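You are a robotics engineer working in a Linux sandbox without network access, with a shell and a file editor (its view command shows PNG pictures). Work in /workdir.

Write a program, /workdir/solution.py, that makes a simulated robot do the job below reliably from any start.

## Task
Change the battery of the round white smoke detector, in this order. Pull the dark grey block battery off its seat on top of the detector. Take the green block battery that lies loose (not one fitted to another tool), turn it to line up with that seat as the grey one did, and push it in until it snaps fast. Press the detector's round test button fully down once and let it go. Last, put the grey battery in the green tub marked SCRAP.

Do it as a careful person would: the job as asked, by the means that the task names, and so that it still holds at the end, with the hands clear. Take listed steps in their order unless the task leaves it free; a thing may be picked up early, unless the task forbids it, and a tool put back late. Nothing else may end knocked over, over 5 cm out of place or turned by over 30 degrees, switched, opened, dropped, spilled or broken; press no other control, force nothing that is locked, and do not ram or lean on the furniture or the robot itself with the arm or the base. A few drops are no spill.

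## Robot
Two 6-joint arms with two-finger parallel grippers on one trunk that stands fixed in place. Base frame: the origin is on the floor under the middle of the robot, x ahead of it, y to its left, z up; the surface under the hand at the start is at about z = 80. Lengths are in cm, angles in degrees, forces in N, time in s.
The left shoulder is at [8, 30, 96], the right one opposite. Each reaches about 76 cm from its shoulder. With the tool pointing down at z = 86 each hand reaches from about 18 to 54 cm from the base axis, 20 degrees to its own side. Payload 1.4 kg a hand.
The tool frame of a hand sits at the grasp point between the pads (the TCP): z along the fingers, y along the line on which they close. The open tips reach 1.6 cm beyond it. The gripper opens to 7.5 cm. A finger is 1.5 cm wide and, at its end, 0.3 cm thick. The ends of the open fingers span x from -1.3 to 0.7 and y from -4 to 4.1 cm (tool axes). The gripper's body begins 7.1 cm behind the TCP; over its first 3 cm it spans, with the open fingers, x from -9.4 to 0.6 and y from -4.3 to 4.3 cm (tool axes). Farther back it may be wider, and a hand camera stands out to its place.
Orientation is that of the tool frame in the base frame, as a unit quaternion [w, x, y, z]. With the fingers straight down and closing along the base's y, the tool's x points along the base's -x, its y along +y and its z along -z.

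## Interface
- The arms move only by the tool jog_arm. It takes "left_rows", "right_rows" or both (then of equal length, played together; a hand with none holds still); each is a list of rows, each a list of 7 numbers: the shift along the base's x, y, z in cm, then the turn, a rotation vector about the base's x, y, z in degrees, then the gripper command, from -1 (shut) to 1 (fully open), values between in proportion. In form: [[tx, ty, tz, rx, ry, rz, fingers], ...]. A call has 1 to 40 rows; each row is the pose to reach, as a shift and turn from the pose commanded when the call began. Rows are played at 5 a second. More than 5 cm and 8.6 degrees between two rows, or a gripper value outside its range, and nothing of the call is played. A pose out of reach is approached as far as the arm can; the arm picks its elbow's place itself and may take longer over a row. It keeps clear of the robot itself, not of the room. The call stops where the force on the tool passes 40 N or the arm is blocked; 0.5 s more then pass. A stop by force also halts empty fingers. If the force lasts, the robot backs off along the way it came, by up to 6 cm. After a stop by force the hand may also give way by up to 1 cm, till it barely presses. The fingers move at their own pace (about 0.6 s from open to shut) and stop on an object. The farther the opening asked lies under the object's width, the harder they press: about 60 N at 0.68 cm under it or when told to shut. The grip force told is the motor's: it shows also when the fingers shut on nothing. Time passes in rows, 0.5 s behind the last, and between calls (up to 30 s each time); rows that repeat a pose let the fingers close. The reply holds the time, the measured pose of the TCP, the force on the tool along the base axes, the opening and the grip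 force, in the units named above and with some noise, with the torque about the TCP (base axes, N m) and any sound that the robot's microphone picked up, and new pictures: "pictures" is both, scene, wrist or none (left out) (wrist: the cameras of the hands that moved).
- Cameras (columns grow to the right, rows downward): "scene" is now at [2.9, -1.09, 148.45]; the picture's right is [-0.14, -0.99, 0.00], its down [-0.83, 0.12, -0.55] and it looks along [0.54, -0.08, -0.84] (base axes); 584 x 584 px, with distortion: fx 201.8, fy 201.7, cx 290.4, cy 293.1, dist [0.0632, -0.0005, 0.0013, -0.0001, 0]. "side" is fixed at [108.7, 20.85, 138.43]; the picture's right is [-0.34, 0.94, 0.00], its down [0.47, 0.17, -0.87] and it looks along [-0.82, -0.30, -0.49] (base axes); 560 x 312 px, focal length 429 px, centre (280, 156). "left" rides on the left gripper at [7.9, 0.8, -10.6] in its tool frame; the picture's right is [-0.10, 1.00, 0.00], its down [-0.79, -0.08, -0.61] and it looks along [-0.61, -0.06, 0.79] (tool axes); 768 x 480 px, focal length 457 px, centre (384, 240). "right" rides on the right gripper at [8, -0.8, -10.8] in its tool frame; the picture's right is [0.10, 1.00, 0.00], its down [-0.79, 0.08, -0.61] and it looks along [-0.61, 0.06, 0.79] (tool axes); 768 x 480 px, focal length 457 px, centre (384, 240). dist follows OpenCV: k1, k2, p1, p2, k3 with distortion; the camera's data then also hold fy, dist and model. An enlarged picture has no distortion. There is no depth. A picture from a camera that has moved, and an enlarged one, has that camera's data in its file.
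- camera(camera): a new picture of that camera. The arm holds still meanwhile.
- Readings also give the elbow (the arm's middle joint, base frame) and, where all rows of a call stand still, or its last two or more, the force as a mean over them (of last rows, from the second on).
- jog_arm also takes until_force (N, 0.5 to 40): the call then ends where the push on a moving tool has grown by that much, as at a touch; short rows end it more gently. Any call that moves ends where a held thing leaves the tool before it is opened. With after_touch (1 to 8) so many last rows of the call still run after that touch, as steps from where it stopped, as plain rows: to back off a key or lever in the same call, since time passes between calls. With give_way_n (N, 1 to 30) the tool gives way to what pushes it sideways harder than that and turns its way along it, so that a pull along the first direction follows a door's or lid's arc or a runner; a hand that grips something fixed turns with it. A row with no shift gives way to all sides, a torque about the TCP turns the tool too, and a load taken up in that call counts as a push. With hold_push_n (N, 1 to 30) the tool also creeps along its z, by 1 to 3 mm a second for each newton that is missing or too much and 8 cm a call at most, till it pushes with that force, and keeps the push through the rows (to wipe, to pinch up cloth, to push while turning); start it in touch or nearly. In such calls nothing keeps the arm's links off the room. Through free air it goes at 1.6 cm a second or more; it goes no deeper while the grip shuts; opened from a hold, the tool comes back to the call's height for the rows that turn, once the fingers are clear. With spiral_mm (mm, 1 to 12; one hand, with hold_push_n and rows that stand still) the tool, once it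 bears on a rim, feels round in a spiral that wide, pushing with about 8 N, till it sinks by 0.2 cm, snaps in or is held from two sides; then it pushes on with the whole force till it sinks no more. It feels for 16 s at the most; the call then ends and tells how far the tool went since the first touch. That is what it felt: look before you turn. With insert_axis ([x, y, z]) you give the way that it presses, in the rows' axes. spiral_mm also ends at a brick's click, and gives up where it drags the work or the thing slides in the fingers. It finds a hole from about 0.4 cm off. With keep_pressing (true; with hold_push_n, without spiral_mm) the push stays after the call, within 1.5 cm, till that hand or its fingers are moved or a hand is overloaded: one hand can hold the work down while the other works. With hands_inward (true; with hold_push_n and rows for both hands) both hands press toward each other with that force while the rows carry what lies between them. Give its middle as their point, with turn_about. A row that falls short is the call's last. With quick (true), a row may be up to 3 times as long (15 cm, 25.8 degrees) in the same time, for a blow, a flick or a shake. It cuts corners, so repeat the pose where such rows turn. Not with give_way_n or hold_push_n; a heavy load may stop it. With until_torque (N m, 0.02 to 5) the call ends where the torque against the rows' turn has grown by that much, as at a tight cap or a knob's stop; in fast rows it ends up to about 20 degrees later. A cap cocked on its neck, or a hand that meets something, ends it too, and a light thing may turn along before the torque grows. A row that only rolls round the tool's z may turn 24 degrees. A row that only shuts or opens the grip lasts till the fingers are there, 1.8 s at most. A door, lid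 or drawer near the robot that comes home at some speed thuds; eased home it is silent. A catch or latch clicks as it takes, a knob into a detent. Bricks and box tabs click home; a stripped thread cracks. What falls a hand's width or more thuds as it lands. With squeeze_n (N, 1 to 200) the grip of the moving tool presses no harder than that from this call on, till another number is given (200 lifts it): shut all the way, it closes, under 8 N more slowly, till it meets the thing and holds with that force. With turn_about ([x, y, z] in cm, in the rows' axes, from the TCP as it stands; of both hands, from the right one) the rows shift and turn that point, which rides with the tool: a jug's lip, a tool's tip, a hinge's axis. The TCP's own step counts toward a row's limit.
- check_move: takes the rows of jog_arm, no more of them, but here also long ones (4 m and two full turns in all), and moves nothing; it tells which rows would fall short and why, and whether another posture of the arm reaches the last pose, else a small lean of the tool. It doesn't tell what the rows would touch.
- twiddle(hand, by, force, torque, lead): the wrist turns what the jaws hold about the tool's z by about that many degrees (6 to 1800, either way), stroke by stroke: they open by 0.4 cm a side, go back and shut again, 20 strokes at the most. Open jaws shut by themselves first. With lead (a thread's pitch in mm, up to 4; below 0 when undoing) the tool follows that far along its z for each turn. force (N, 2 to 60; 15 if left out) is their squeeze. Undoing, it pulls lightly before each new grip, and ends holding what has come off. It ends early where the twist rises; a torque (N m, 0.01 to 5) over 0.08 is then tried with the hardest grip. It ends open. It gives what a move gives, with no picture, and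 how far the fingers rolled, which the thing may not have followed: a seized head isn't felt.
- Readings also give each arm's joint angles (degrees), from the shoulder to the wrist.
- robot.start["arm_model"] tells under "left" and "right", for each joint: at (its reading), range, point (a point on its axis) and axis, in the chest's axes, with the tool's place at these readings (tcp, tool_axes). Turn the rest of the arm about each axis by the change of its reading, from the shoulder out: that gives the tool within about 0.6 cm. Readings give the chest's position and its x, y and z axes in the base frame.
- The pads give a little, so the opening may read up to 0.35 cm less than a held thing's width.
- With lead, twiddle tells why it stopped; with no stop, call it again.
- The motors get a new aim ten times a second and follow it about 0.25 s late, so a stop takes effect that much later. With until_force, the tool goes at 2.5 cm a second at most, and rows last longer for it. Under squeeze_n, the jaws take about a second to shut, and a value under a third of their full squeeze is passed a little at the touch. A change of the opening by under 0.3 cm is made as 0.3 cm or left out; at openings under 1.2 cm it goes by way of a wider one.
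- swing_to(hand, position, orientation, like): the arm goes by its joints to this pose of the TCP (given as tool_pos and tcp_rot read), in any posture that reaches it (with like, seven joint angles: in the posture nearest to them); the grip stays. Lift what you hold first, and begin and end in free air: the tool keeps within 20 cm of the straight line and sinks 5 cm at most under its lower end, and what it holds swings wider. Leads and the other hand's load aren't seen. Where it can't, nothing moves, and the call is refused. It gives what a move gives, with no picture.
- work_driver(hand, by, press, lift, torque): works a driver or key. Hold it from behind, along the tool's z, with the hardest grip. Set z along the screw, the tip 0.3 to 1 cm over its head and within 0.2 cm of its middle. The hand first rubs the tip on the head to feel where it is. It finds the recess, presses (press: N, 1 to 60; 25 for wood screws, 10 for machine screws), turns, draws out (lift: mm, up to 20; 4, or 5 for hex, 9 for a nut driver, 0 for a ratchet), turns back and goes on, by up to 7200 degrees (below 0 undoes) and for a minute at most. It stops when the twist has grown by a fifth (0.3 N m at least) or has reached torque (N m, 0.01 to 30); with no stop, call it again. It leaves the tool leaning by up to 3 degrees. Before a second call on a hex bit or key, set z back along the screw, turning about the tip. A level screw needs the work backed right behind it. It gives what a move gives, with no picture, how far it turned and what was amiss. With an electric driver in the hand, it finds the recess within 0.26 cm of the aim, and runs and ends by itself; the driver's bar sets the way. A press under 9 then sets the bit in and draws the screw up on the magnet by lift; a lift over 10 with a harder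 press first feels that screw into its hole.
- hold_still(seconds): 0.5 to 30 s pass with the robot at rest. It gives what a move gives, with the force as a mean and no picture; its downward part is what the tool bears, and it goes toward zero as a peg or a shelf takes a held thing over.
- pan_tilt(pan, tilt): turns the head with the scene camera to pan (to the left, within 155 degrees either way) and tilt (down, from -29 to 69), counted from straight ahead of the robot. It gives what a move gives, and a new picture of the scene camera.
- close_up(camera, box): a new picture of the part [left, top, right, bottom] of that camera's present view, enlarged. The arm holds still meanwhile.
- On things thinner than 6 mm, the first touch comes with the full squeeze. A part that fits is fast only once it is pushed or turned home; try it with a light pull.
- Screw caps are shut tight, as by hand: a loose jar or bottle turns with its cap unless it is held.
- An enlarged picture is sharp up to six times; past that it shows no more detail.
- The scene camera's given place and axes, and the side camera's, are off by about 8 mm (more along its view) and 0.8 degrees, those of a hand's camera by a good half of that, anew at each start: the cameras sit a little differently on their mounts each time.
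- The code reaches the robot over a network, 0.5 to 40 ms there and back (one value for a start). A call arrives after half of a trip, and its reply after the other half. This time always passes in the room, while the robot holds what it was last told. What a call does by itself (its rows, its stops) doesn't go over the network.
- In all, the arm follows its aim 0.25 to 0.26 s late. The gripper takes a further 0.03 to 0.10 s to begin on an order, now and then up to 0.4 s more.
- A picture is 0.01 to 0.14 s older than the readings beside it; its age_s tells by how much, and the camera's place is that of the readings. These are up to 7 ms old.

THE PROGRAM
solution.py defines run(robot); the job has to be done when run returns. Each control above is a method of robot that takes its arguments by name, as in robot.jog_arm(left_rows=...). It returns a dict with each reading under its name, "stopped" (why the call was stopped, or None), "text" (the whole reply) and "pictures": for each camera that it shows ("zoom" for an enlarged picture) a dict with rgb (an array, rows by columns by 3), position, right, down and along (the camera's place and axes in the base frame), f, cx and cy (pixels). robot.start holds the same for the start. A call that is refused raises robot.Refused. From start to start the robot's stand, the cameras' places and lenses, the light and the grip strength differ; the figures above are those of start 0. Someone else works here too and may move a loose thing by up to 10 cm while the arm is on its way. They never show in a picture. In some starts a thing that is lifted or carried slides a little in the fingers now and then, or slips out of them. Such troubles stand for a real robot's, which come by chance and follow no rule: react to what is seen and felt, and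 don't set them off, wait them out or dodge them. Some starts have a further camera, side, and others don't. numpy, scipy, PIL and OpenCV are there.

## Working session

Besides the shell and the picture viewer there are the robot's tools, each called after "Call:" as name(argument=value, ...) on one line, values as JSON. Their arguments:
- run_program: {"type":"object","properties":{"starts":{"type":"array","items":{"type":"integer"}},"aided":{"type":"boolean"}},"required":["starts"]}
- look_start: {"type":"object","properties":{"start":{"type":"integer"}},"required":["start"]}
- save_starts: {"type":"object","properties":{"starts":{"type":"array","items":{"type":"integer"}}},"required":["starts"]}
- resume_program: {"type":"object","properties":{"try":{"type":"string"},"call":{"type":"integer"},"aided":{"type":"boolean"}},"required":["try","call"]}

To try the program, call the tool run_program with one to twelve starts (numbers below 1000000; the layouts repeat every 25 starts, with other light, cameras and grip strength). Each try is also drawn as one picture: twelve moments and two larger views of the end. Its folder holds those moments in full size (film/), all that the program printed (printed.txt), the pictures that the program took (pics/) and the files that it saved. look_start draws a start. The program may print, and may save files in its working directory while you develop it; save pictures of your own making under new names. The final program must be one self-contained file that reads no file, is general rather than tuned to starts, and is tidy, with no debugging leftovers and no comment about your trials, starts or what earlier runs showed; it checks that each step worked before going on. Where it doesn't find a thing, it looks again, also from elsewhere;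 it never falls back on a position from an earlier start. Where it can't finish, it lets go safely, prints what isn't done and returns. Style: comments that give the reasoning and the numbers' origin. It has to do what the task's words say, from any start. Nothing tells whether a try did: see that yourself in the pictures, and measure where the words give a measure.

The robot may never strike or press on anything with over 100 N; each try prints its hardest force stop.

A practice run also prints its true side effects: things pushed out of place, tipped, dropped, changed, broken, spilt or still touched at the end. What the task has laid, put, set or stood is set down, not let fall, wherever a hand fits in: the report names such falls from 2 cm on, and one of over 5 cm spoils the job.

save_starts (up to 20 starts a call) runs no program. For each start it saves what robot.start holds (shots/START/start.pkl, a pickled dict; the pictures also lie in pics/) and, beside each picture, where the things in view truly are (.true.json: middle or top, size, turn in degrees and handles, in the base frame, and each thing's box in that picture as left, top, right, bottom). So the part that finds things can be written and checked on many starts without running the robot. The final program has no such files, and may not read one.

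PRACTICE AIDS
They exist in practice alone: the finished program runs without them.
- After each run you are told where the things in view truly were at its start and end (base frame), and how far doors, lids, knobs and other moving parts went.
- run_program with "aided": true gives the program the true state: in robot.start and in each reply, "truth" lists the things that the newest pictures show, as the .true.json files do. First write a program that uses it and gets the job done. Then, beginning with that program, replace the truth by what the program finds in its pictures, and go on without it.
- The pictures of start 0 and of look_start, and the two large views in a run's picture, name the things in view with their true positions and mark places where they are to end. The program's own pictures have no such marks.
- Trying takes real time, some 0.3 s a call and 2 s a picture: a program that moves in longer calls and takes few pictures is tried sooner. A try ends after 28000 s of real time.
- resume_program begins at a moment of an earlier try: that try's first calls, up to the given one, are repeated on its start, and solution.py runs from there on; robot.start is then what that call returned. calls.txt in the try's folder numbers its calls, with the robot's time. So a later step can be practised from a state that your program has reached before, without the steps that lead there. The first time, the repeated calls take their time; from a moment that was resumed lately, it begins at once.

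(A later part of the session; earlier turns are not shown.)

```bash
cd /workdir; cat dev/p3_job.py
```

```text
# -------------------------------------------------------------------------------------- grasps

# axis, sign: the battery's axis along which the fingers close; pitch: as in pitched().
Way = namedtuple("Way", "axis sign pitch")
HANDY = 22            # the pitch at which the arms reach farthest and the camera is well clear
PLAY = 1.4            # the fingers open this much wider than the battery: still clear of the button
# The hand's bulk beside its fingers: the underside of its body, and of its camera's case.
BULK = np.array([(x, y, -7.1) for x in range(-9, 2, 2) for y in range(-6, 7, 3)]
                + [(9.5, y, -9.0) for y in (-3, 0, 3)])


def pitched(pitch):
    """Fingers down, their tips swung ahead by this angle."""
    return turn(-pitch * LEFT) @ DOWN


def by_tip(tip, axes):
    return Pose(tip - TIP * axes[:, 2], axes)


def touching(point, axes):
    """The shut hand with the lower edge of its leaning tips on a point."""
    return Pose(point - axes @ FINGER[3], axes)


def on_top_of(battery, axes):
    return touching(battery.p + extent(battery, UP) * UP, axes)


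def bearing(tool):
    """Which way a hand faces, whatever its pitch; 0 is ahead."""
    return np.degrees(np.arctan2(-tool.R[0, 1], tool.R[1, 1]))


def both_fingers(opening):
    """Points all over the fingers, in the tool's axes."""
    vertices = np.r_[FINGER, FINGER_ROOT]
    points = np.linspace(vertices[:, None], vertices, 7).reshape(-1, 3)
    return np.concatenate([finger_points(points, side, opening) for side in (-1, 1)])


def grasp_on(battery, way):
    """The tool's pose round a battery: the pads on its middle, the tips 4 mm off the ground."""
    across = way.sign * battery.R[:, way.axis]
    ahead = unit(np.cross(across, UP))
    lowest_corner = 0.6 * abs(np.sin(np.radians(way.pitch)))
    tip = (0.01 * way.pitch, 0, 0.4 + lowest_corner - extent(squared(battery, UP), UP))
    return (Pose(battery.p, np.c_[ahead, across, np.cross(ahead, across)])
            @ by_tip(np.array(tip), pitched(way.pitch)))


def opening_for(way):
    return 2 * BATTERY[way.axis] + PLAY


def ways_round(battery):
    """All grasps on a battery, handiest first: across its width, with the hand facing ahead."""
    ways = [Way(axis, sign, pitch) for axis in range(3) if abs(battery.R[2, axis]) < 0.6
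            for sign in (1, -1) for pitch in (HANDY, 30, 40, 10, 0, -15, -30)]
    return sorted(ways, key=lambda way: abs(bearing(grasp_on(battery, way)))
                  + 2 * abs(way.pitch - HANDY) + 30 * (way.axis == 0))


def roomiest(options, margin):
    """The first option that leaves the joints 5 degrees to spare, else the roomiest, else None."""
    chosen, most = None, -1
    for option in options:
        spare = margin(option)
        if spare >= 5:
            return option
        if spare > most:
            chosen, most = option, spare
    return chosen


def reachable(options, margin):
    chosen = roomiest(options, margin)
    if chosen is None:
        raise Setback("no posture of the arm reaches there")
    return chosen


# ----------------------------------------------------------------------------------------- job

PIN_FORCE = 14.0      # the battery holds with about 5 N, and has 2.6 times the pin's leverage
SNAP_FORCE = 20.0     # it snaps in at 12 to 15 N
BUTTON_FORCE = 10.0   # the button bottoms at under 5 N
DRAG_FORCE = 5.0      # well over the 2 N by which the joints' friction makes a push waver
RIM_LIFT = 10.0       # takes a battery over the tub's rim with 3 cm to spare
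SETBACKS = 14
WORKPLACE = corners(np.array([16.0, 42.0, 1.0])) + (48, 0, BENCH)      # all that the arms reach


class Job:
    def __init__(self, robot):
        self.link = Link(robot)
        self.arms = self.left, self.right = Arm(self.link, "left"), Arm(self.link, "right")
        self.head, self.scene = Head(self.link), Scene()
        self.front = None                      # the bench surely reaches this far toward the robot
        self.snapped = self.pressed = self.scrapped = False

    # Looking

    def survey(self):
        """Find everything anew with the head's camera, and what that misses with the hands'."""
        for arm in self.arms:
            self.retire(arm)
        wide = self.head.look(WORKPLACE)
        for thing in (DETECTOR, SCRAP, OLD, NEW):
            if not (self.scene.find(thing, wide, self.head.look)
                    or thing is OLD and self.peer_into_tub()
                    or any(self.seek(arm, thing) for arm in self.arms)):
                raise Setback(f"{thing.name} is not to be seen")
        for arm in self.arms:
            arm.aligned = False
        if self.front is None:                 # things are not stood at the very edge of a bench
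            self.front = self.scene[DETECTOR].p[0] - RADIUS - 2.5

    def seek(self, arm, thing):
        """Look over an arm's half of the bench, from nearer and steeper than the head can."""
        self.travel(arm, Pose((40, 20 * arm.side, BENCH + 20), pitched(0)))
        found = self.scene.find(thing, arm.look(WORKPLACE), arm.look)
        self.retire(arm)
        return found

    def peer_into_tub(self):
        """With the hand turned sideways, its camera sees all the floor and three of the rims."""
        arm = self.right
        poses = [level(self.scene[SCRAP].p, yaw) @ Pose((-6.5, 0, 9.5), pitched(pitch))
                 for yaw in (-90, 90, -60, 60) for pitch in (-10, -20)]
        self.travel(arm, reachable(poses, arm.margin))
        found = self.scene.find_in_tub(self.see_tub(arm))
        self.retire(arm)
        return found

    def see_detector(self, arm, around=None):
        """Find the detector; as it stands level, that also shows how the hand truly leans."""
        view, known = arm.look_past_load(around), self.scene[DETECTOR]
        for thing in BATTERIES:
            if thing is not arm.held and apart(self.scene[thing].p, known.p) < RADIUS:
                view.hide(self.scene[thing].points(corners(BATTERY + 0.2)))
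        fit = locate(view, DETECTOR, known, ROUGH, 3.5)
        # Had it been turned by a slot or two, only its lamp and button would show that.
        view = view.reduced(known.p, 1.5 * DETECTOR.detail)
        shares = [refine(view, DETECTOR, fit.pose @ level((0, 0, 0), yaw), NEAR).share
                  for yaw in (0, -30, -15, 15, 30)]
        if fit.share < GOOD or max(shares) > shares[0] + 0.05:
            raise Setback("the detector is not where it was")
        if arm.aligned:                        # from then on a change means that it was nudged
            known = level((*fit.pose.p[:2], BENCH), heading(fit.pose.R))
        arm.align(fit.pose, known)
        self.scene[DETECTOR] = known

    def see_tub(self, arm):
        """Find the tub, which stands level too; gives the view, set right by that."""
        view = arm.look_past_load()
        fit = locate(view, SCRAP, self.scene[SCRAP], (1.5, 1.5, 1, 3, 3, 3), 4)
        if fit.share < GOOD:
            raise Setback("the tub is not where it was")
        self.scene[SCRAP] = level((*fit.pose.p[:2], BENCH + TUB[2]), heading(fit.pose.R))
        arm.align(fit.pose, self.scene[SCRAP])
        view.camera = self.scene[SCRAP] @ fit.pose.inverse() @ view.camera
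        return view

    def see_battery(self, arm, thing, spread, radius):
        def is_likely(fit, share):
            return (fit.share > share and has_colour(view, thing, fit.pose)
                    and (in_tub or fit.shown > 0.5 and self.scene.is_resting(fit.pose)))

        view, known = arm.look(), self.scene[thing]
        sought, in_tub = self.scene.masked(view, thing, known.p), self.scene.in_tub(known.p)
        if in_tub and not view.shows(view.project(known.p)):   # from low down the wall may hide it
            return
        fit = locate(view, sought, known, spread, radius)
        if not is_likely(fit, SURE):           # it may lie on another face, or lean on something
            fits = [locate(view, sought, known @ stance, TUMBLED, 3.5) for stance in STANCES]
            fits = [other for other in fits if is_likely(other, GOOD + 0.1 if in_tub else SURE)]
            if is_likely(fit, GOOD + 0.1):
                fits.append(fit._replace(share=fit.share + 0.08))
            if not fits:
                raise Setback(f"{thing.name} is not where it was")
            fit = best(fits)
        # Glare on its top can cost a battery its far edge, and so a few degrees of tilt.
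        lying = squared(fit.pose, UP)
        seen = lying if np.linalg.norm((lying - fit.pose)[3:]) < 6 else fit.pose
        if in_tub:                             # too little of the rim shows here to steer by that
            seen = self.scene.grounded(view, thing, fit.pose)
            self.scene[SCRAP] = self.scene[SCRAP].shifted((seen.p - known.p) * [1, 1, 0])
        self.scene[thing] = seen
        if np.linalg.norm((seen - known)[3:]) > 12 or apart(seen.p, known.p) > 2:
            self.scene.note(view, thing, seen)
            raise Surprise(f"{thing.name} lies otherwise than expected")

    # Moving with an empty hand

    def travel(self, arm, pose, opening=OPEN):
        """Up, across while the fingers are set, and down; their tips pass 2 cm over the tub."""
        now, height = arm.pose(), BENCH + 11
        if now.p[2] < height - 1.5:
            arm.via(now.raised(height - now.p[2]))
        arm.opening = opening
        if pose.p[2] < height - 1.5:
            arm.via(pose.raised(height - pose.p[2]), 4)
        arm.go(pose, 3)

    def retire(self, arm):
        """Park a hand high and outside, where it hides nothing of the bench from the head."""
        park = level((33, 40 * arm.side, BENCH + 20), 10 * arm.side) @ Pose(R=pitched(10))
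        if np.linalg.norm(park.p - arm.pose().p) > 5:
            self.travel(arm, park)

    def first_look(self, arm):
        """See the detector from behind and above, where its slots, lamp and button all show.

        The hand may yet be 3 cm and 8 degrees off; if the near slots are cut off, it backs away.
        """
        def look_from(back, height):
            aside, yaws = (2, (0, -15, -30)) if arm is self.left else (-4, (15, 25, 40))
            spot = self.scene[DETECTOR].p + (-back, aside, TOP + height)
            poses = [level(spot, yaw) @ Pose(R=pitched(pitch)) for pitch in (25, 35) for yaw in yaws]
            self.travel(arm, reachable(poses, arm.margin))
            self.see_detector(arm)

        try:
            look_from(8.5, 6.5)
        except Setback:
            look_from(13, 8)

    def call_up(self, arm):
        """Give one arm the bench to itself, with its readings checked."""
        self.retire(self.right if arm is self.left else self.left)
        if not arm.aligned:
            self.first_look(arm)

    # Handling a battery

    def room(self, arm, thing, battery, tool, lift=5.0, drag=0.0):
        """What a hand at a battery has to spare, in degrees of the joints; 2 mm count as 5.

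        On the bench, its camera must also see the battery as it comes down.
        """
        if any(np.all(np.abs(tool - other) < (1.5, 1.5, 1.5, 4, 4, 4)) for other in arm.tried):
            return -np.inf
        opening = 0.0 if drag else 2 * extent(battery, tool.R[:, 1]) + PLAY
        hand = tool.points(np.r_[both_fingers(opening), BULK])
        if self.scene.in_tub(battery.p):
            gap = room_in_tub(self.scene[SCRAP].local(hand)).min() / 3     # it is seen from afar
        else:
            eye = tool.raised(2).points(arm.whole.camera.p)
            sight = np.linspace(eye, battery.points(corners(0.6 * BATTERY)), 30).reshape(-1, 3)
            gap = min(self.scene.gap(np.r_[hand, sight], thing), hand[:, 2].min() - BENCH)
        return 25 * gap if gap < -0.1 else min(25 * gap, arm.margin(tool, drag, lift))

    def way_to_take(self, arm, thing, battery, among=None):
        def room(way):
            return self.room(arm, thing, battery, grasp_on(battery, way), lift=RIM_LIFT)

        return roomiest(among or ways_round(battery), room)

    def approach(self, arm, thing, way):
        """Come down to just over a battery with the fingers set, and take a last look."""
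        arm.opening = opening_for(way)
        arm.settle(grasp_on(self.scene[thing], way).raised(2.2), 0.2, 1.5)
        self.see_battery(arm, thing, NEAR, 1.5)

    def close_on(self, arm, thing, way):
        width = 2 * BATTERY[way.axis]
        arm.settle(grasp_on(self.scene[thing], way), 0.12)
        grasp = squared(arm.pose().inverse() @ self.scene[thing], LEFT)
        arm.fingers(0.0)
        if not width - 0.45 < arm.width() < width + 0.2:       # the pads give up to 0.35 cm
            raise Setback(f"the fingers did not close properly on {thing.name}")
        arm.held, arm.grasp = thing, Pose(grasp.p * [1, 0, 1], grasp.R)    # the pads centre it
        arm.tried.clear()

    def pick(self, arm, thing, way):
        self.call_up(arm)
        arm.tried.append(grasp_on(self.scene[thing], way))
        self.travel(arm, arm.tried[-1].raised(4.5), opening_for(way))
        self.see_battery(arm, thing, ROUGH, 3.5)
        self.approach(arm, thing, way)
        self.close_on(arm, thing, way)

    def carry(self, arm, battery):
        """Bring the held battery over a pose: low, in case it slips, and not over the button."""
        now = arm.load()
        step = (battery - now) * [1, 1, 0, 1, 1, 1]
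        length = np.linalg.norm(step[:3]) + 1e-9
        along = step[:3] / length
        beside = np.cross(UP, along) * np.sign(along[1])       # the side toward the robot
        to_button = self.scene[DETECTOR].points(BUTTON) - now.p
        path = [now, now + step]
        if 0 < to_button @ along < length and abs(to_button @ beside) < 3.7:
            shares = np.clip((to_button @ along + np.array([-2.5, 2.5])) / length, 0, 1)
            shift = (to_button @ beside + 3.7) * beside
            path[1:1] = [(now + share * step).shifted(shift) for share in shares]
        swept = np.concatenate([(start + share * (end - start)).points(corners(BATTERY))
                                for start, end in zip(path, path[1:])
                                for share in np.linspace(0, 1, 16)])
        # It may slide down by 1.5 cm in the fingers; the tub would be dragged along unfelt.
        clear = 3.0 if self.scene.in_tub(now.p) or self.scene.in_tub(battery.p) else 1.5
        lift = max(BENCH + clear - swept[:, 2].min(), 0)
        while self.scene.gap(swept + lift * UP, arm.held) < clear:
            lift += 0.2
        for waypoint in path[0 if lift > 0.3 else 1:-1]:
            arm.via(arm.holding(waypoint.raised(lift)), 1.5)
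        arm.go(arm.holding(path[-1].raised(lift)))

    def release(self, arm):
        """Open the fingers where they are, and lift them clear."""
        resting = arm.pose()
        self.scene[arm.held], arm.held = squared(arm.load(), UP), None
        arm.command(arm.reading().raised(-0.2))        # or the hand would drop as it lets go
        arm.fingers(min(arm.width() + PLAY, OPEN))
< truncated lines 317-363 >
...e[thing]
            grips = [(arm, way, grasp_on(battery, way))
                     for arm in self.arms for way in ways_round(battery)]
            grips = [grip for grip in grips if self.room(grip[0], thing, battery, grip[2]) > 2]
        plans = [(cost + 0.5 * rank, arm, way, tool.inverse() @ battery, turned)
                 for rank, (arm, way, tool) in enumerate(grips)
                 for cost, turned in self.turnings(thing, battery, tool)]
        for _, arm, way, grasp, turned in sorted(plans, key=lambda plan: plan[0]):
            place = self.free_place(arm, thing, grasp, turned)
            if place:
                break
        else:
            if holder:
                raise Setback(f"there is no room to lay {thing.name} aside")
            return self.drag_clear(thing)
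        if way:
            self.pick(arm, thing, way)
        self.carry(arm, place)
        self.set_down(arm, place)

    def drag_plan(self, thing):
        """An arm, the axes of its hand, and a shift that takes a battery to where it is freer."""
        def room(arm, axes, shift):
            stages = (battery.shifted(share * shift) for share in (0, 0.5, 1))
            return min(self.room(arm, thing, stage, on_top_of(stage, axes), 4, DRAG_FORCE)
                       for stage in stages)

        def merit(shift):                      # away from other things, and toward the robot
            return min(scene.gap(battery.p + shift, thing), 6) - 0.4 * shift[0]

        scene, battery = self.scene, self.scene[thing]
        body = battery.points(corners(BATTERY))
        body = np.linspace(body[:, None], body, 5).reshape(-1, 3)
        shifts = [length * turn(yaw * UP) @ AHEAD for yaw in range(0, 360, 30) for length in (3, 5)]
        for shift in sorted(shifts, key=merit, reverse=True):
            gaps = [scene.gap(body + share * shift, thing) for share in np.linspace(0, 1, 8)]
            if battery.p[0] + shift[0] > self.front and min(gaps) > min(gaps[0], 1) - 0.1:
                plan = roomiest([(arm, turn(yaw * UP) @ pitched(pitch), shift)
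                                 for pitch in (25, 35, 45) for yaw in (0, -20, 20, -40, 40, -60, 60)
                                 for arm in (self.right, self.left)], lambda plan: room(*plan))
                if plan:
                    return plan
        raise Setback(f"{thing.name} lies where the fingers cannot get at it")

    def drag_clear(self, thing):
        """Slide a battery that lies too near a wall, or too far off, under the shut finger tips."""
        arm, axes, shift = self.drag_plan(thing)
        self.call_up(arm)
        arm.tried.append(on_top_of(self.scene[thing], axes))
        self.travel(arm, arm.tried[-1].raised(4), 0.0)
        self.see_battery(arm, thing, ROUGH, 3.5)
        arm.touch_down(on_top_of(self.scene[thing], axes), doubt=0.3)
        anchor = arm.reading()
        arm.push(anchor, DRAG_FORCE)
        # The arm gives about 2 cm before the battery begins to slide.
        arm.push(anchor.shifted(shift + 2 * unit(shift)), DRAG_FORCE, 0.5)
        arm.push(arm.reading(), 0)
        self.scene[thing] = self.scene[thing].shifted(shift)

    def take(self, arm, thing, suitable_way):
        """Pick a battery up, after laying it anew for as long as no grasp suits its next use."""
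        for _ in range(6):                     # after a tumble it may need two rolls and two turns
            way = suitable_way()
            if way:
                return self.pick(arm, thing, way)
            self.move_aside(thing)
            self.survey()
        raise Setback(f"{thing.name} cannot be laid to suit the {arm.name} hand")

    # Step 1: the old battery comes off

    def pin_detector(self):
        """Press the shut right fingers on the detector's top, clear of button and battery.

        They lean by 45 degrees to come in from the right, under and beside the left hand.
        """
        arm = self.right
        self.retire(self.left)
        self.first_look(arm)
        pins = [by_tip(np.array([-3.3, -0.5, TOP + 0.2]),
                       turn(45 * turn(azimuth * UP) @ -LEFT) @ turn(yaw * UP) @ DOWN)
                for azimuth, yaw in ((72, -5), (60, -5), (85, 5), (50, -15))]
        pin = reachable(pins, lambda pin: arm.margin(self.scene[DETECTOR] @ pin, PIN_FORCE))
        arm.opening = 0.0
        arm.go((self.scene[DETECTOR] @ pin).raised(5))
        arm.go((self.scene[DETECTOR] @ pin).raised(2), 1.5)
        self.see_detector(arm)
        arm.touch_down(self.scene[DETECTOR] @ pin)
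        anchor = arm.reading()
        arm.push(anchor, PIN_FORCE)
        return anchor

    def pull_off(self, thing):
        """Pull a battery off the seat; it ends in the left hand, 2 cm over it."""
        arm, scene = self.left, self.scene
        in_detector = scene[DETECTOR].inverse() @ scene[thing]
        way = reachable([Way(1, sign, pitch) for pitch in (25, 30, 35, 40, 15) for sign in (1, -1)],
                        lambda way: arm.margin(grasp_on(scene[thing], way), lift=3))
        pinned = self.pin_detector()
        self.first_look(arm)
        scene[thing] = scene[DETECTOR] @ in_detector
        self.approach(arm, thing, way)
        self.close_on(arm, thing, way)
        anchor, start = arm.reading(), arm.pose()
        self.link.sounds.clear()
        for pull in range(4, 17, 2):           # by small steps, as the hand leaps when it gives
            arm.push(anchor, -pull)
            if self.link.heard("pop") or arm.pose().p[2] > start.p[2] + 2:
                break
        else:
            raise Setback(f"{thing.name} does not come off")
        arm.go(start.raised(2.0))
        self.right.push(pinned, 0)
        self.right.via(self.right.pose().shifted((-1, -3, 4)))
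        self.retire(self.right)
        self.right.aligned = False             # its readings were set right for a slanting hand

    def take_off_old(self):
        if self.scene.on_seat(OLD):
            self.pull_off(OLD)
        if self.left.held or apart(self.scene[OLD].p, self.scene[DETECTOR].p) < RADIUS + 2:
            self.move_aside(OLD)

    # Step 2: the new battery goes on

    def way_to_fit(self):
        """A grasp that takes the green battery as it lies and also pushes it home; or None."""
        arm, battery, seat = self.left, self.scene[NEW], self.scene.seat()
        if between(battery.R[:, 2], UP) > 10:
            return None
        return roomiest(
            [Way(1, sign, pitch) for pitch in (HANDY, 30, 15, 40) for sign in (1, -1)],
            lambda way: min(self.room(arm, NEW, battery, grasp_on(battery, way)),
                            arm.margin(grasp_on(seat, way), SNAP_FORCE, lift=2)))

    def miss(self, arm):
        """How the held battery lies against the seat, from close-ups of both."""
        arm.see_load()
        body = corners(np.array([RADIUS, RADIUS, TOP / 2])) + TOP / 2 * UP
        self.see_detector(arm, self.scene[DETECTOR].points(body))
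        return arm.load() - self.scene.seat()

    def push_home(self, arm):
        """Line the held battery up just over the seat, which grips within 4 mm, and push.

        The camera judges least well along its view, so further tries shift along the seat.
        """
        def over_seat(height):
            return arm.holding(self.scene.seat() @ Pose(((0, 0, -0.2, 0.2)[pushes % 4], 0, height)))

        self.miss(arm)
        pushes = 0
        for _ in range(9):
            arm.settle(over_seat(0.8), 0.1, 0.5)
            if self.miss(arm)[2] < 0.1 and pushes:             # the detector has come up with it
                return arm.touch_down(arm.holding(self.scene.seat()))
            arm.settle(over_seat(0.55), 0.08, 0.5)
            arm.go(over_seat(0.1), 0.3)
            miss = self.miss(arm)
            if np.linalg.norm(miss[:2]) < 0.3 + 0.05 * pushes and np.linalg.norm(miss[3:]) < 2.5:
                anchor, pushes = arm.reading(), pushes + 1
                self.link.sounds.clear()
                arm.push(anchor, SNAP_FORCE + pushes - 1)
                arm.push(anchor, 1)
                if self.link.heard("snap"):
                    return None
        raise Setback("the green battery does not snap fast")

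    def is_fitted(self):
        askew = np.linalg.norm((self.scene[NEW] - self.scene.seat())[3:])
        return self.snapped and self.scene.on_seat(NEW) and askew < 6

    def fit_new(self):
        arm = self.left
        if self.is_fitted():
            return
        self.take_off_old()
        if self.snapped and self.scene.on_seat(NEW):
            self.pull_off(NEW)
        else:
            self.take(arm, NEW, self.way_to_fit)
        self.snapped = False
        self.carry(arm, self.scene.seat())
        self.push_home(arm)
        self.snapped = True
        self.release(arm)
        self.see_detector(arm)
        self.scene[NEW] = self.scene.seat()
        self.see_battery(arm, NEW, NEAR, 1.5)
        if not self.is_fitted():
            raise Setback("the green battery does not sit in line with the seat")

    # Step 3: the test button

    def press_button(self):
        """One stroke from well above: the button is light, so any correction near it is a press."""
        arm, scene = self.left, self.scene
        if self.pressed:
            return

        def on_button(axes):
            return touching(scene[DETECTOR].points(BUTTON), axes)

        def is_down():
            self.see_detector(arm)
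            tip = arm.pose().points(FINGER[3]) - scene[DETECTOR].points(BUTTON)
            return np.linalg.norm(tip[:2]) < 0.8 and tip[2] < -0.25    # it travels 4 mm

        self.call_up(arm)
        axes = reachable([turn(yaw * UP) @ pitched(pitch)
                          for yaw in (0, -20, 20, -40) for pitch in (25, 32, 40)],
                         lambda axes: arm.margin(on_button(axes), BUTTON_FORCE, lift=2))
        self.travel(arm, on_button(axes).shifted((-3, 0, 4.5)))
        self.see_detector(arm)
        arm.opening = 0.0
        arm.via(on_button(axes).raised(2.5))
        self.link.sounds.clear()
        try:
            arm.settle(on_button(axes).raised(1.7), 0.2)
            arm.go(on_button(axes), 0.5)
            anchor = arm.reading()
            for force in (BUTTON_FORCE, 1.5 * BUTTON_FORCE):
                arm.push(anchor, force)
                self.pressed = self.link.heard("click") or is_down()
                if self.pressed:
                    break
            arm.push(anchor, 0)                # or the slanting aim would drag the detector along
            arm.via(on_button(axes).raised(4), 1.5)
        finally:
            self.pressed |= self.link.heard("click")           # whatever else, never a second time
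        if not self.pressed:
            raise Setback("the button did not go down")

    # Step 4: the old battery goes in the tub

    def pick_from_tub(self, arm):
        """A battery that has slipped into the tub is taken up again, to be set down properly."""
        battery = self.scene[OLD]
        # Fingers that lean back tend to come down on the other scrap with their broad fronts.
        upright = [way for way in ways_round(battery) if way.pitch >= 0]
        way = self.way_to_take(arm, OLD, battery, upright) or self.way_to_take(arm, OLD, battery)
        if not way:
            raise Setback("the grey battery fell into the tub, where the fingers cannot get at it")
        arm.tried.append(grasp_on(battery, way))
        self.travel(arm, arm.tried[-1] @ Pose((-1.5, 0, -9)))
        self.see_battery(arm, OLD, ROUGH, 2)
        arm.opening = opening_for(way)
        arm.settle(grasp_on(self.scene[OLD], way).raised(7.5), 0.2)    # the tips just over the rim
        self.approach(arm, OLD, way)
        self.close_on(arm, OLD, way)

    def scrap_old(self):
        arm, scene = self.right, self.scene
        self.scrapped &= scene.in_tub(scene[OLD].p)
        if self.scrapped:
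            return
        if scene.in_tub(scene[OLD].p):
            self.pick_from_tub(arm)
        else:
            self.take(arm, OLD, lambda: self.way_to_take(arm, OLD, scene[OLD]))
        # In the tub's axes, on the middle of its floor. A lower camera would meet the rim.
        poses = [Pose(R=turn(yaw * UP) @ pitched(HANDY) @ arm.grasp.R)
                 for yaw in (0, 20, -20, 45, -45, 90, -90)]
        lying = reachable([pose.raised(TUB_FLOOR - TUB[2] + extent(pose, UP)) for pose in poses],
                          lambda pose: arm.margin(arm.holding(scene[SCRAP] @ pose), lift=RIM_LIFT))
        self.carry(arm, scene[SCRAP] @ lying.shifted(AHEAD))
        view = self.see_tub(arm)
        fingers = arm.holding(lying).points(both_fingers(arm.width() + PLAY))
        place = scene[SCRAP] @ lying.shifted(scene.free_floor(view, lying, fingers))
        over = arm.holding(place.raised(8.5))
        arm.via(over, 2)
        self.set_down(arm, place)
        self.scrapped = True
        arm.via(over)
        arm.via(Pose(over.p + (-3, 0, 2), pitched(10)))        # from here the camera sees that spot
        if scene.grey_in_tub(self.see_tub(arm)) is None:
            raise Setback("the grey battery does not show in the tub")

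    # The whole

    def let_go(self):
        """Take any push off, and put a held battery back where it came from."""
        for arm in self.arms:
            if np.linalg.norm(arm.aim.p - arm.reading().p) > 1.5:
                arm.command(arm.reading())
        for arm in self.arms:
            if not arm.held:
                if arm.opening == 0 and arm.width() > 1:
                    arm.fingers(min(arm.width() + PLAY, OPEN))
            elif np.linalg.norm(self.scene[arm.held].p - arm.load().p) < 0.5:
                self.release(arm)
            else:
                self.carry(arm, self.scene[arm.held])
                self.set_down(arm, self.scene[arm.held])

    def work(self):
        steps = [("pull off the grey battery", self.take_off_old),
                 ("snap in the green battery", self.fit_new),
                 ("press the test button", self.press_button),
                 ("put the grey battery in the tub", self.scrap_old)]
        surveyed, setbacks = False, 0
        while steps and setbacks < SETBACKS:
            try:
                self.let_go()
                if not surveyed:
                    self.survey()
                    surveyed = True
                steps[0][1]()
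                print("done:", steps.pop(0)[0])
            except (Setback, ValueError, cv2.error) as setback:    # the last two: a useless picture
                print("setback:", setback)
                surveyed, setbacks = surveyed and isinstance(setback, Surprise), setbacks + 1
        try:
            self.let_go()
            for arm in self.arms:
                self.retire(arm)
        except Setback as setback:
            print("setback:", setback)
        for name, _ in steps:
            print("NOT DONE:", name)


def run(robot):
    Job(robot).work()
```

```bash
cd /workdir; cat dev/p2_arm.py
```

```text
# ---------------------------------------------------------------------------------------- arms

STIFFNESS = np.array([80, 80, 80, 10, 10, 10.0])         # N m a radian, from pushing on the bench
STICKING = np.array([0.25, 0.85, 0.6, 0.4, 0.4, 0.3])    # degrees of lag before a joint gives way
DOWN = np.diag([-1.0, 1.0, -1.0])                        # fingers down, closing along y
OPEN = 7.5
ELBOW, STRAIGHT = 2, 14.0                                # that joint, and its angle when stretched
STRETCH = 9.5         # an arm lets off when it is 12 cm from its aim; readings may be 2.5 cm off


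class Setback(Exception):
    """A step went wrong; the scene has to be looked at anew before it is tried again."""


class Surprise(Setback):
    """A thing was seen to lie otherwise than planned for; it is enough to plan again."""


class Link:
    """The robot, with its newest readings and what it has heard."""

    def __init__(self, robot):
        self.robot, self.readings, self.sounds = robot, robot.start, []

    def call(self, control, **arguments):
        try:
            reply = getattr(self.robot, control)(**arguments)
        except self.robot.Refused as refusal:
            raise Setback(f"{control} was refused: {refusal}") from None
        if "left_tool_pos" in reply:
            self.readings = reply
        self.sounds += re.findall(r"heard: (.*)", reply.get("text", ""))
        return reply

    def heard(self, sound):
        return any(sound in entry for entry in self.sounds)


class Head:
    """The head's camera, turned to the bench; its close-ups have no distortion."""

    def __init__(self, link):
        self.link = link
        self.whole = View.of(link.call("pan_tilt", pan=0, tilt=55)["pictures"]["scene"])

    def look(self, around):
        reply = self.link.call("close_up", camera="scene", box=self.whole.box_around(around))
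        return View.of(reply["pictures"]["zoom"])


class Chain:
    """An arm's joints, after robot.start["arm_model"]."""

    def __init__(self, model, chest):
        used = np.any(model["axis"], axis=1)
        self.axes, self.points, self.home, self.range = (
            np.array(model[key], float)[used] for key in ("axis", "point", "at", "range"))
        self.range[ELBOW, 0] = STRAIGHT + 8
        self.chest = chest
        self.tool = Pose(model["tcp"], turn(angles(np.transpose(model["tool_axes"]))))

    def forward(self, joints):
        """The tool's pose, and how it changes with each degree of each joint."""
        frame, axes, points = self.chest, [], []
        turns = turn(unit(self.axes) * (joints - self.home)[:, None])
        for axis, point, matrix in zip(self.axes, self.points, turns):
            axes.append(frame.R @ axis)
            points.append(frame.points(point))
            frame = frame @ Pose(point - matrix @ point, matrix)
        tool = frame @ self.tool
        return tool, np.c_[np.radians(np.cross(axes, tool.p - points)), axes].T

    def solve(self, pose):
        """Joint angles for a pose, whatever their limits; None if the arm is too short."""
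        joints = self.home.copy()
        for _ in range(30):
            tool, effect = self.forward(joints)
            miss = pose - tool
            if np.abs(miss).max() < 1e-3:
                return joints
            step = np.linalg.lstsq(effect, miss, rcond=None)[0]
            joints += step * min(1, 20 / np.abs(step).max())
        return None

    def elbow(self, pose):
        joints = self.solve(pose)
        return STRAIGHT if joints is None else joints[ELBOW]

    def wind_up(self, joints, push):
        """How far beyond these angles to aim for a downward push at the finger tips.

        The joints are springs of unequal strength, so aiming straight down would skid.
        """
        tool, effect = self.forward(joints)
        force = -push * UP
        load = np.r_[np.degrees(force) / 100, np.cross(TIP / 100 * tool.R[:, 2], force)]
        return np.degrees(effect.T @ load / STIFFNESS)


class Arm:
    """One arm. Its poses are in the head camera's frame, which the readings are corrected to."""

    def __init__(self, link, name):
        self.link, self.name, self.side = link, name, 1 if name == "left" else -1
        start = link.readings
        chest = Pose(start["chest position"], np.transpose(start["chest axes"]))
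        self.chain = Chain(start["arm_model"][name], chest)
        self.aim = self.reading()              # the pose last commanded: rows count from it
        self.opening = OPEN
        self.held, self.grasp = None, None     # a thing in the fingers, and its pose in the tool
        self.offset, self.twist = np.zeros(3), np.eye(3)       # from the readings to the truth
        self.aligned = False
        self.tried = []                        # tool poses that have not led to a grasp
        self.mount = Fit(Pose(), 0.0, 0.0)     # where the hand's camera sees its own tool
        self.whole = None                      # that camera's whole view, in the tool's axes
        self.take_in(start["pictures"][name])

    def reading(self):
        w, x, y, z = self.link.readings[self.name + "_tcp_rot"]
        return Pose(self.link.readings[self.name + "_tool_pos"],
                    Rotation.from_quat([x, y, z, w]).as_matrix())

    def pose(self):
        reading = self.reading()
        return Pose(reading.p + self.offset, self.twist @ reading.R)

    def as_read(self, pose):
        return Pose(pose.p - self.offset, self.twist.T @ pose.R)

    def width(self):
        return self.link.readings[self.name + "_width"]

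    def load(self):
        return self.pose() @ self.grasp

    def holding(self, battery):
        """The tool's pose that has the held battery at this one."""
        return battery @ self.grasp.inverse()

    def margin(self, pose, push=0.0, lift=0.0):
        """Degrees that the joints have to spare here, also when pushing down or lifted.

        The elbow's count a quarter, as the arm is unsteady well before it is straight.
        """
        joints, lifted = (self.chain.solve(self.as_read(pose.raised(up))) for up in (0, lift))
        if joints is None or lifted is None:
            return -np.inf
        used = np.array([joints, joints + self.chain.wind_up(joints, push), lifted])
        spare = np.minimum(used - self.chain.range[:, 0], self.chain.range[:, 1] - used)
        spare[:, ELBOW] /= 4
        return spare.min()

    # Moving

    def paced(self, step, pace):
        """The shares of a straight step that its rows reach: at most pace cm and 6 degrees apart.

        If a nearly straight elbow turns fast, the hand strays from its reading by several
        centimetres for a second or two. At 0.7 degrees a row it does not, however straight.
        """
        shares = np.linspace(0, 1, 17)
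        elbow = np.array([self.chain.elbow(self.aim + share * step) for share in shares])
        allowed = np.interp(np.minimum(elbow[1:], elbow[:-1]), (25, 45, 70), (0.7, 2, 5))
        even = max(np.linalg.norm(step[:3]) / pace, np.linalg.norm(step[3:]) / 6) * np.diff(shares)
        rows = np.r_[0, np.cumsum(np.maximum(even, np.abs(np.diff(elbow)) / allowed))]
        return np.interp(np.linspace(0, rows[-1], int(rows[-1]) + 2)[1:], rows, shares)

    def command(self, aim, pace=2.5, rest=1):
        """Jog straight to an aim, and repeat the last row to come to rest."""
        step = aim - self.aim
        path = [self.aim + share * step for share in self.paced(step, pace)] + rest * [aim]
        while path:
            leg, path = path[:40], path[40:]
            rows = [[*map(float, pose - self.aim), 2 * self.opening / OPEN - 1] for pose in leg]
            stopped = self.link.call("jog_arm", **{self.name + "_rows": rows})["stopped"]
            self.aim = self.reading() if stopped else leg[-1]
            if self.held and self.width() < 1.2:               # a battery is 1.7 at its thinnest
                thing, self.held = self.held, None
                raise Setback(f"{thing.name} slipped out of the {self.name} hand")
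            if stopped:
                raise Setback(f"the {self.name} arm stopped: {stopped}")

    def fingers(self, opening):
        self.opening = opening
        self.command(self.aim, rest=3)

    def go(self, pose, pace=2.5):
        """Move to a pose, aiming past it by the lag that friction and sag will leave.

        The present lag is kept, except that a joint which has to turn back is first relieved
        of it. Only 0.4 of its sticking is added, as more makes it overshoot.
        """
        target, now = self.as_read(pose), self.reading()
        joints = self.chain.solve(target)
        if joints is None:
            raise Setback(f"the {self.name} arm does not reach that far")
        effect = self.chain.forward(joints)[1]
        way, lag = np.linalg.solve(effect, np.c_[target - now, self.aim - now]).T
        lag = np.clip(lag, -2.2 * STICKING, 2.2 * STICKING)
        due = np.clip(way / (0.25 * STICKING), -1, 1)
        lag += due * np.maximum(0.4 * STICKING - np.sign(way) * lag, 0)
        self.command(target + effect @ lag, pace)

    def via(self, pose, pace=2.5):
        """Go by a waypoint, drawn in toward the shoulder as far as the arm's reach demands."""
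        inward = unit((self.chain.chest.points(self.chain.points[0]) - pose.p) * [1, 1, 0])
        nearer = (pose.shifted(step * inward) for step in range(12))
        self.go(next((near for near in nearer if self.margin(near) > 0), pose), pace)

    def settle(self, pose, within=0.1, pace=1.0):
        """Correct until the tool is this near sideways, and twice that in height."""
        for _ in range(6):
            self.go(pose, pace)
            miss = pose - self.pose()
            if (np.linalg.norm(miss[:2]) < within and abs(miss[2]) < 2 * within
                    and np.linalg.norm(miss[3:]) < 8 * within):
                return
        if np.linalg.norm(miss[:3]) > 0.8:
            raise Setback(f"the {self.name} hand does not get to its place")

    def touch_down(self, pose, doubt=0.0):
        """Lower the tool till it rests on something near this pose, with 2 to 3 N.

        The force reading is mostly friction at that level; but the arm gives about 3 mm a
        newton, so a touch shows plainly as a tool that no longer follows its aim.
        """
        self.settle(pose.raised(doubt + 0.7), 0.15)
        self.go(pose.raised(doubt), 0.5)
        heights = [self.reading().p[2]]
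        while len(heights) < 3 or heights[-3] - heights[-1] > 0.2:
            if self.pose().p[2] < pose.p[2] - 1.5:
                raise Setback(f"the {self.name} hand finds nothing to rest on")
            self.command(self.aim.raised(-0.35), rest=0)
            heights.append(self.reading().p[2])

    def push(self, anchor, force, pace=1.0):
        """Push down (or pull up, below 0) with so many newtons, from a reading at rest."""
        joints = self.chain.solve(anchor)
        if joints is None:
            raise Setback(f"the {self.name} arm is stretched too far")
        wind, rest = self.chain.wind_up(joints, force), self.chain.forward(joints)[0]
        stretch = np.linalg.norm(self.chain.forward(joints + wind)[0].p - rest.p)
        wind *= STRETCH / max(stretch, STRETCH)
        self.command(anchor + (self.chain.forward(joints + wind)[0] - rest), pace)

    # Seeing

    def look(self, around=None):
        """A view from the hand's camera: the whole one, or a close-up of these points."""
        if around is None:
            picture = self.link.call("camera", camera=self.name)["pictures"][self.name]
            self.take_in(picture)
        else:
            box = self.whole.box_around(self.mount.pose.points(self.pose().local(around)))
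            picture = self.link.call("close_up", camera=self.name, box=box)["pictures"]["zoom"]
        view = View.of(picture, self.pose() @ (self.reading() @ self.mount.pose).inverse())
        for side in (-1, 1):
            for part in (FINGER[1:], np.r_[FINGER[[0, 1, 5]], FINGER_ROOT]):
                view.hide(self.pose().points(finger_points(part, side, self.width())))
        view.hide(self.pose().points(RACKS))
        return view

    def take_in(self, picture):
        """The camera sits up to 1 cm off its given place; the open fingers show how."""
        self.whole = View.of(picture, self.reading().inverse())
        if self.width() > OPEN - 0.05 and self.mount.share < 0.95:
            sight = unit(self.whole.camera.p)
            guesses = [Pose(depth * sight) for depth in np.arange(-1.6, 1.7, 0.4)]
            fits = [refine(self.whole, FINGERS, start, (1, 1, 1, 0.4, 0.4, 0.4))
                    for start in search(self.whole, FINGERS, guesses, 1.6)[:2]]
            self.mount = best([self.mount, *fits])

    def look_past_load(self, around=None):
        view = self.look(around)
        if self.held:
            view.hide(self.load().points(corners(BATTERY)))
        return view

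    def see_load(self):
        """Find the held battery anew, as it can slide and pivot between the pads."""
        view = self.look(self.load().points(corners(BATTERY + 1.2)))
        view.camera = self.pose().inverse() @ view.camera
        fit = locate(view, self.held, self.grasp, (0.8, 0.1, 0.8, 1, 8, 1), 1.5)
        if fit.share < GOOD:
            raise Setback(f"{self.held.name} cannot be made out in the fingers")
        self.grasp = fit.pose

    def align(self, seen, known):
        """Correct the readings so that the detector, as seen, stands level where it is known."""
        in_tool = self.pose().inverse() @ seen
        self.twist = known.R @ seen.R.T @ self.twist
        self.offset = self.offset + known.p - (self.pose() @ in_tool).p
        self.aligned = True
```

```bash
cd /workdir; grep -n -e FAILED -e setback -e 'drag_plan' -e '] pick' -e 'GAVE' -e '>>' runs/048_start38/log.txt | cut -c1-200; cat dev/wrap.py
```

```text
3:[1 t117] >> --- placing (1, -15.8, 0)
12:[9 t124]     drag_plan right -20.0 25.0 [-2.5   4.33  0.  ]
13:[9 t124] pick ['right', 'the grey battery', (1, 1, 22)]
69:[76 t208] >> --- TEST (1, -15.8, 0) [50.4, -15.9, 80.8] y-2.0 t0 tub [52.1, -28.5, 83.5] y-91.0 t0
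100:[94 t229]     drag_plan right -0.0 25.0 [-4.33  2.5   0.  ]
105:[106 t244]    FAILED settle r [ 49.5  -14.85  83.53] err [-0.69 -0.51 -0.78 -0.2   0.3  -0.18] F [-5.1, -1.8, -0.7]
106:[106 t244] >> setback: the right hand does not get to its place
146:[134 t277]     drag_plan right -40.0 25.0 [-2.5   4.33  0.  ]
162:[159 t306] pick ['right', 'the grey battery', (1, 1, 22)]
167:[171 t322]    FAILED settle r [ 47.72 -12.42  83.69] err [-0.56 -0.46 -0.59  0.12 -0.32 -0.35] F [2.1, 0.9, 0.0]
168:[171 t322] >> setback: the right hand does not get to its place
177:[178 t326] pick ['right', 'the grey battery', (1, 1, 30)]
188:[198 t349] >> setback: there is no room to lay the grey battery aside
199:[208 t360] pick ['right', 'the grey battery', (1, 1, 22)]
204:[220 t375]    FAILED settle r [ 47.67 -12.8   83.7 ] err [-0.5  -0.46 -0.54 -0.06 -0.34 -0.09] F [1.0, -0.5, 1.1]
205:[220 t375] >> setback: the right hand does not get to its place
214:[227 t380] pick ['right', 'the grey battery', (1, 1, 30)]
219:[239 t395]    FAILED settle r [ 47.55 -12.88  83.55] err [-0.54 -0.47 -0.62 -0.02 -0.06 -0.12] F [-2.4, -0.8, 1.8]
220:[239 t395] >> setback: the right hand does not get to its place
221:[239 t395] >> GAVE UP
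229:[246 t400] >> done: pull off the grey battery
232:[246 t400] >> done: snap in the green battery
235:[246 t400] >> done: press the test button
239:[246 t400] pick ['right', 'the grey battery', (1, 1, 10)]
244:[258 t416]    FAILED settle r [ 47.61 -12.93  83.72] err [-0.75 -0.61 -0.66 -0.64  0.19 -0.21] F [-3.0, -1.3, -0.3]
245:[258 t416] >> setback: the right hand does not get to its place
255:[265 t421] pick ['right', 'the grey battery', (1, 1, 40)]
260:[277 t437]    FAILED settle r [ 47.5  -12.89  83.32] err [-0.5  -0.47 -0.7   0.03 -0.12 -0.27] F [0.2, -0.5, 0.1]
261:[277 t437] >> setback: the right hand does not get to its place
271:[284 t442] pick ['right', 'the grey battery', (0, 1, 10)]
276:[296 t461]    FAILED settle r [ 47.44 -12.75  83.71] err [-0.76 -0.56 -0.66 -0.62  1.43 -0.2 ] F [-4.5, -2.4, 0.7]
277:[296 t461] >> setback: the right hand does not get to its place
287:[303 t466] pick ['right', 'the grey battery', (0, -1, 0)]
292:[315 t485]    FAILED settle r [ 47.95 -12.89  83.71] err [-0.55 -0.84 -0.37  0.    0.4  -0.09] F [-2.3, -0.9, 1.4]
293:[315 t485] >> setback: the right hand does not get to its place
304:[322 t492] pick ['left', 'the grey battery', (1, 1, 40)]
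309:[325 t503] >> setback: the left arm does not reach that far
320:[331 t511] pick ['right', 'the grey battery', (1, 1, 0)]
325:[343 t530]    FAILED settle r [ 47.73 -12.75  83.88] err [-0.76 -0.42 -0.55 -0.15  0.27 -0.17] F [1.5, 0.1, 1.0]
326:[343 t530] >> setback: the right hand does not get to its place
338:[350 t536]     drag_plan right -20.0 25.0 [-4.33  2.5   0.  ]
343:[362 t553]    FAILED settle r [ 47.46 -12.98  83.46] err [-0.82 -0.56 -0.84 -0.64  0.55  0.08] F [-2.5, -0.8, 1.2]
344:[362 t553] >> setback: the right hand does not get to its place
372:[381 t576] pick ['right', 'the grey battery', (1, 1, 22)]
377:[387 t585] >> setback: the grey battery lies otherwise than expected
382:[387 t585] pick ['right', 'the grey battery', (0, 1, 22)]
384:[397 t598]    FAILED settle r [ 47.2  -12.65  83.63] err [-0.82 -0.57 -0.76 -1.    1.43 -0.17] F [-0.7, -0.9, 1.7]
385:[397 t598] >> setback: the right hand does not get to its place
397:[404 t604]     drag_plan right 20.0 25.0 [-4.33  2.5   0.  ]
402:[416 t620]    FAILED settle r [ 47.84 -12.93  83.66] err [-0.59 -0.52 -0.72 -0.14 -0.08 -0.  ] F [-4.9, -1.9, 0.8]
403:[416 t620] >> setback: the right hand does not get to its place
415:[423 t624]     drag_plan right -40.0 25.0 [-4.33  2.5   0.  ]
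420:[435 t642]    FAILED settle r [ 47.31 -12.79  83.71] err [-0.84 -0.45 -0.75 -0.52  0.76 -0.02] F [-2.7, -2.2, -0.8]
421:[435 t642] >> setback: the right hand does not get to its place
449:[454 t665] pick ['right', 'the grey battery', (1, 1, 30)]
454:[460 t674] >> setback: the grey battery lies otherwise than expected
460:[460 t674]     drag_plan right -60.0 25.0 [-4.33  2.5   0.  ]
462:[470 t686]    FAILED settle r [ 47.34 -12.9   83.52] err [-0.86 -0.49 -0.87 -0.65  1.16 -0.4 ] F [-4.2, -2.1, -0.6]
463:[470 t686] >> setback: the right hand does not get to its place
475:[477 t691]     drag_plan right -0.0 35.0 [-4.33  2.5   0.  ]
491:[502 t720] pick ['right', 'the grey battery', (1, 1, 22)]
496:[514 t736]    FAILED settle r [ 43.27 -10.94  83.68] err [-0.59 -0.4  -0.54 -0.08 -0.09  0.  ] F [-1.4, -0.4, 1.0]
497:[514 t736] >> setback: the right hand does not get to its place
499:[516 t740] >> NOT DONE: put the grey battery in the tub
"""dev wrapper: logs to log.txt, saves overlays"""
import sys, time, traceback, pickle, os; sys.path.insert(0,'/workdir/dev')
import numpy as np, cv2, sol as S, dbg
np.set_printoptions(precision=2,suppress=True,linewidth=220)
TM={}; LOG=None; N=[0]; J=[None]; T={}; CALLS=[0]; LINK=[None]; KEEP=[]
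def log(*a): print(*a,file=LOG,flush=True)
def hook(cls,name,after=None,before=None):
    f=getattr(cls,name)
    def g(*a,**k):
        if before: before(*a,**k)
        r=f(*a,**k)
        if after: after(r,*a,**k)
        return r
    setattr(cls,name,g)
def clock(): return f"[{CALLS[0]} t{LINK[0].readings['clock'] if LINK[0] else 0:.0f}]"
def on_call(r,self,control,**k):
    LINK[0]=self
    CALLS[0]+=1; TM[control]=TM.get(control,0)+time.time()-TM['t']; TM['n'+control]=TM.get('n'+control,0)+1
    for t in r.get('truth',[]) or []: T[t['name']]=t
    for n in ('left','right'):
        if n+'_rows' in k and n+'_joint angles' in r and r[n+'_joint angles'][3]<42: log(clock(),'    elbow',n,r[n+'_joint angles'][3],r[n+'_tool_pos'],len(k[n+'_rows']))
    for l in r.get('text','').split('\n'):
        if l.startswith('heard'): log(clock(),l)
    if r.get('stopped'): log(clock(),'STOPPED',r['stopped'])
def tr(n):
    t=T.get(n); return f"{t['centre']} y{t['yaw']} t{t['tilt']}" if t else ''
NAMES={'the smoke detector':'smoke detector','the grey battery':'grey block battery','the green battery':'green block battery','the scrap tub':'green offcut tub'}
def save(view,thing,pose):
    N[0]+=1; cv2.imwrite(f'o{N[0]:03d}.jpg',dbg.overlay(S,view,[(thing,pose)])); return f'o{N[0]:03d}'
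def ps(p): return f"{p.p} {S.angles(p.R).round(1)}"
def on_locate(r,view,thing,guess,spread,radius): log(clock(),'  locate',thing.name[4:],f'{r.share:.2f}/{r.shown:.2f}',ps(r.pose),'d',(r.pose-guess).round(1),'| true',tr(NAMES[thing.name]),save(view,thing,r.pose))
def on_above(r,self,view,thing,point): log(clock(),'  above',thing.name[4:],f'{r.share:.2f}/{r.shown:.2f}',ps(r.pose),'| true',tr(NAMES[thing.name]),save(view,thing,r.pose))
def on_arm(tag):
    def f(r,arm,*a,**k):
        tgt=a[0] if a and isinstance(a[0],S.Pose) else None
        e='' if tgt is None else ((arm.reading()-tgt) if tag=='push' else (arm.pose()-tgt))
        log(clock(),'  ',tag,arm.name[0],[x for x in a if np.isscalar(x)],arm.pose().p,'err',e,'F',arm.link.readings[arm.name+'_contact_force'],'w',arm.width())
    return f
def on_miss(r,job,arm):
    g,d=T.get('green block battery'),T.get('smoke detector'); t=''
    if g and d:
        D=S.level(d['centre'],d['yaw']); tm=D.local(np.array(g['centre']))-[0,2,3.95-(d['centre'][2]-80)]
        t=f"true {D.R@tm} yaw {g['yaw']-d['yaw']:.1f} tilt {g['tilt']}"
    log(clock(),'  MISS',r,t)
def show(x):
    if isinstance(x,S.Pose): return ps(x)
    if isinstance(x,S.Way): return tuple(x)
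    return getattr(x,'name',None) or x
STEPS=('survey','pin_detector','pull_off','move_aside','take','push_home','fit_new','press_button','scrap_old','pick','close_on','pick_from_tub','peer_into_tub','seek','carry','release','let_go','drag_clear')
def install():
    hook(S.Link,'call',on_call,lambda *a,**k: TM.__setitem__('t',time.time())); hook(S,'locate',on_locate); hook(S.Scene,'fit_near',on_above)
    for n in ('settle','touch_down','push','fingers'): hook(S.Arm,n,on_arm(n))
    f0=S.Arm.settle
    def st(arm,pose,*a,**k):
        try: return f0(arm,pose,*a,**k)
        except S.Setback:
            log(clock(),'   FAILED settle',arm.name[0],arm.pose().p,'err',arm.pose()-pose,'F',arm.link.readings[arm.name+'_contact_force']); raise
    S.Arm.settle=st
    hook(S.Arm,'take_in',lambda r,a,p: a.width()>7.4 and log(clock(),'  mount',a.name,f'{a.mount.share:.2f}',ps(a.mount.pose)))
    hook(S.Arm,'align',lambda r,a,*x: log(clock(),'    align',a.name,a.offset,S.angles(a.twist).round(1)))
    hook(S.Scene,'oriented',lambda r,s,v,b: log(clock(),'    oriented',ps(r)))
    hook(S.Scene,'find_in_tub',lambda r,s,v: log(clock(),'    find_in_tub',r,s[S.OLD].p if r else '',tr('grey block battery')))
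    hook(S.Scene,'free_floor',lambda r,*a: log(clock(),'    free_floor',r))
    hook(S.Job,'miss',on_miss)
    hook(S.Job,'drag_plan',lambda r,*a: log(clock(),'    drag_plan',r[0].name,S.bearing(S.Pose(R=r[1])).round(),S.between(r[1][:,2],-S.UP).round(),r[2]))
    hook(S.Job,'__init__',before=lambda j,r: J.__setitem__(0,j))
    for n in STEPS: hook(S.Job,n,before=lambda j,*a,n=n,**k: log(clock(),n,[show(x) for x in a]))
    S.print=lambda *a: (print(*a),log(clock(),'>>',*a))
def run(robot,main=None):
    global LOG
    LOG=open('log.txt','w'); install(); t=time.time()
    try: (main or S.run)(robot)
    except Exception:
        log(traceback.format_exc()); raise
    finally: log(clock(),'END real',round(time.time()-t),{k:round(v) for k,v in TM.items() if k!='t'})

def resumed(robot,start,opening=(7.5,7.5),mounts=None):
    """a Job on a resumed try"""
    s0=pickle.load(open(f'/workdir/shots/{start}/start.pkl','rb'))
    st=dict(robot.start)
    if 'left_tool_pos' not in st: st=dict(robot.hold_still(seconds=0.5))
    class Fake:
        def __getattr__(s,n): return s0 if n=='start' else getattr(robot,n)
    j=S.Job(Fake())
    j.link.readings={**s0,**st}
    for arm,o in zip(j.arms,opening): arm.aim=arm.reading(); arm.opening=o
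    return j
```

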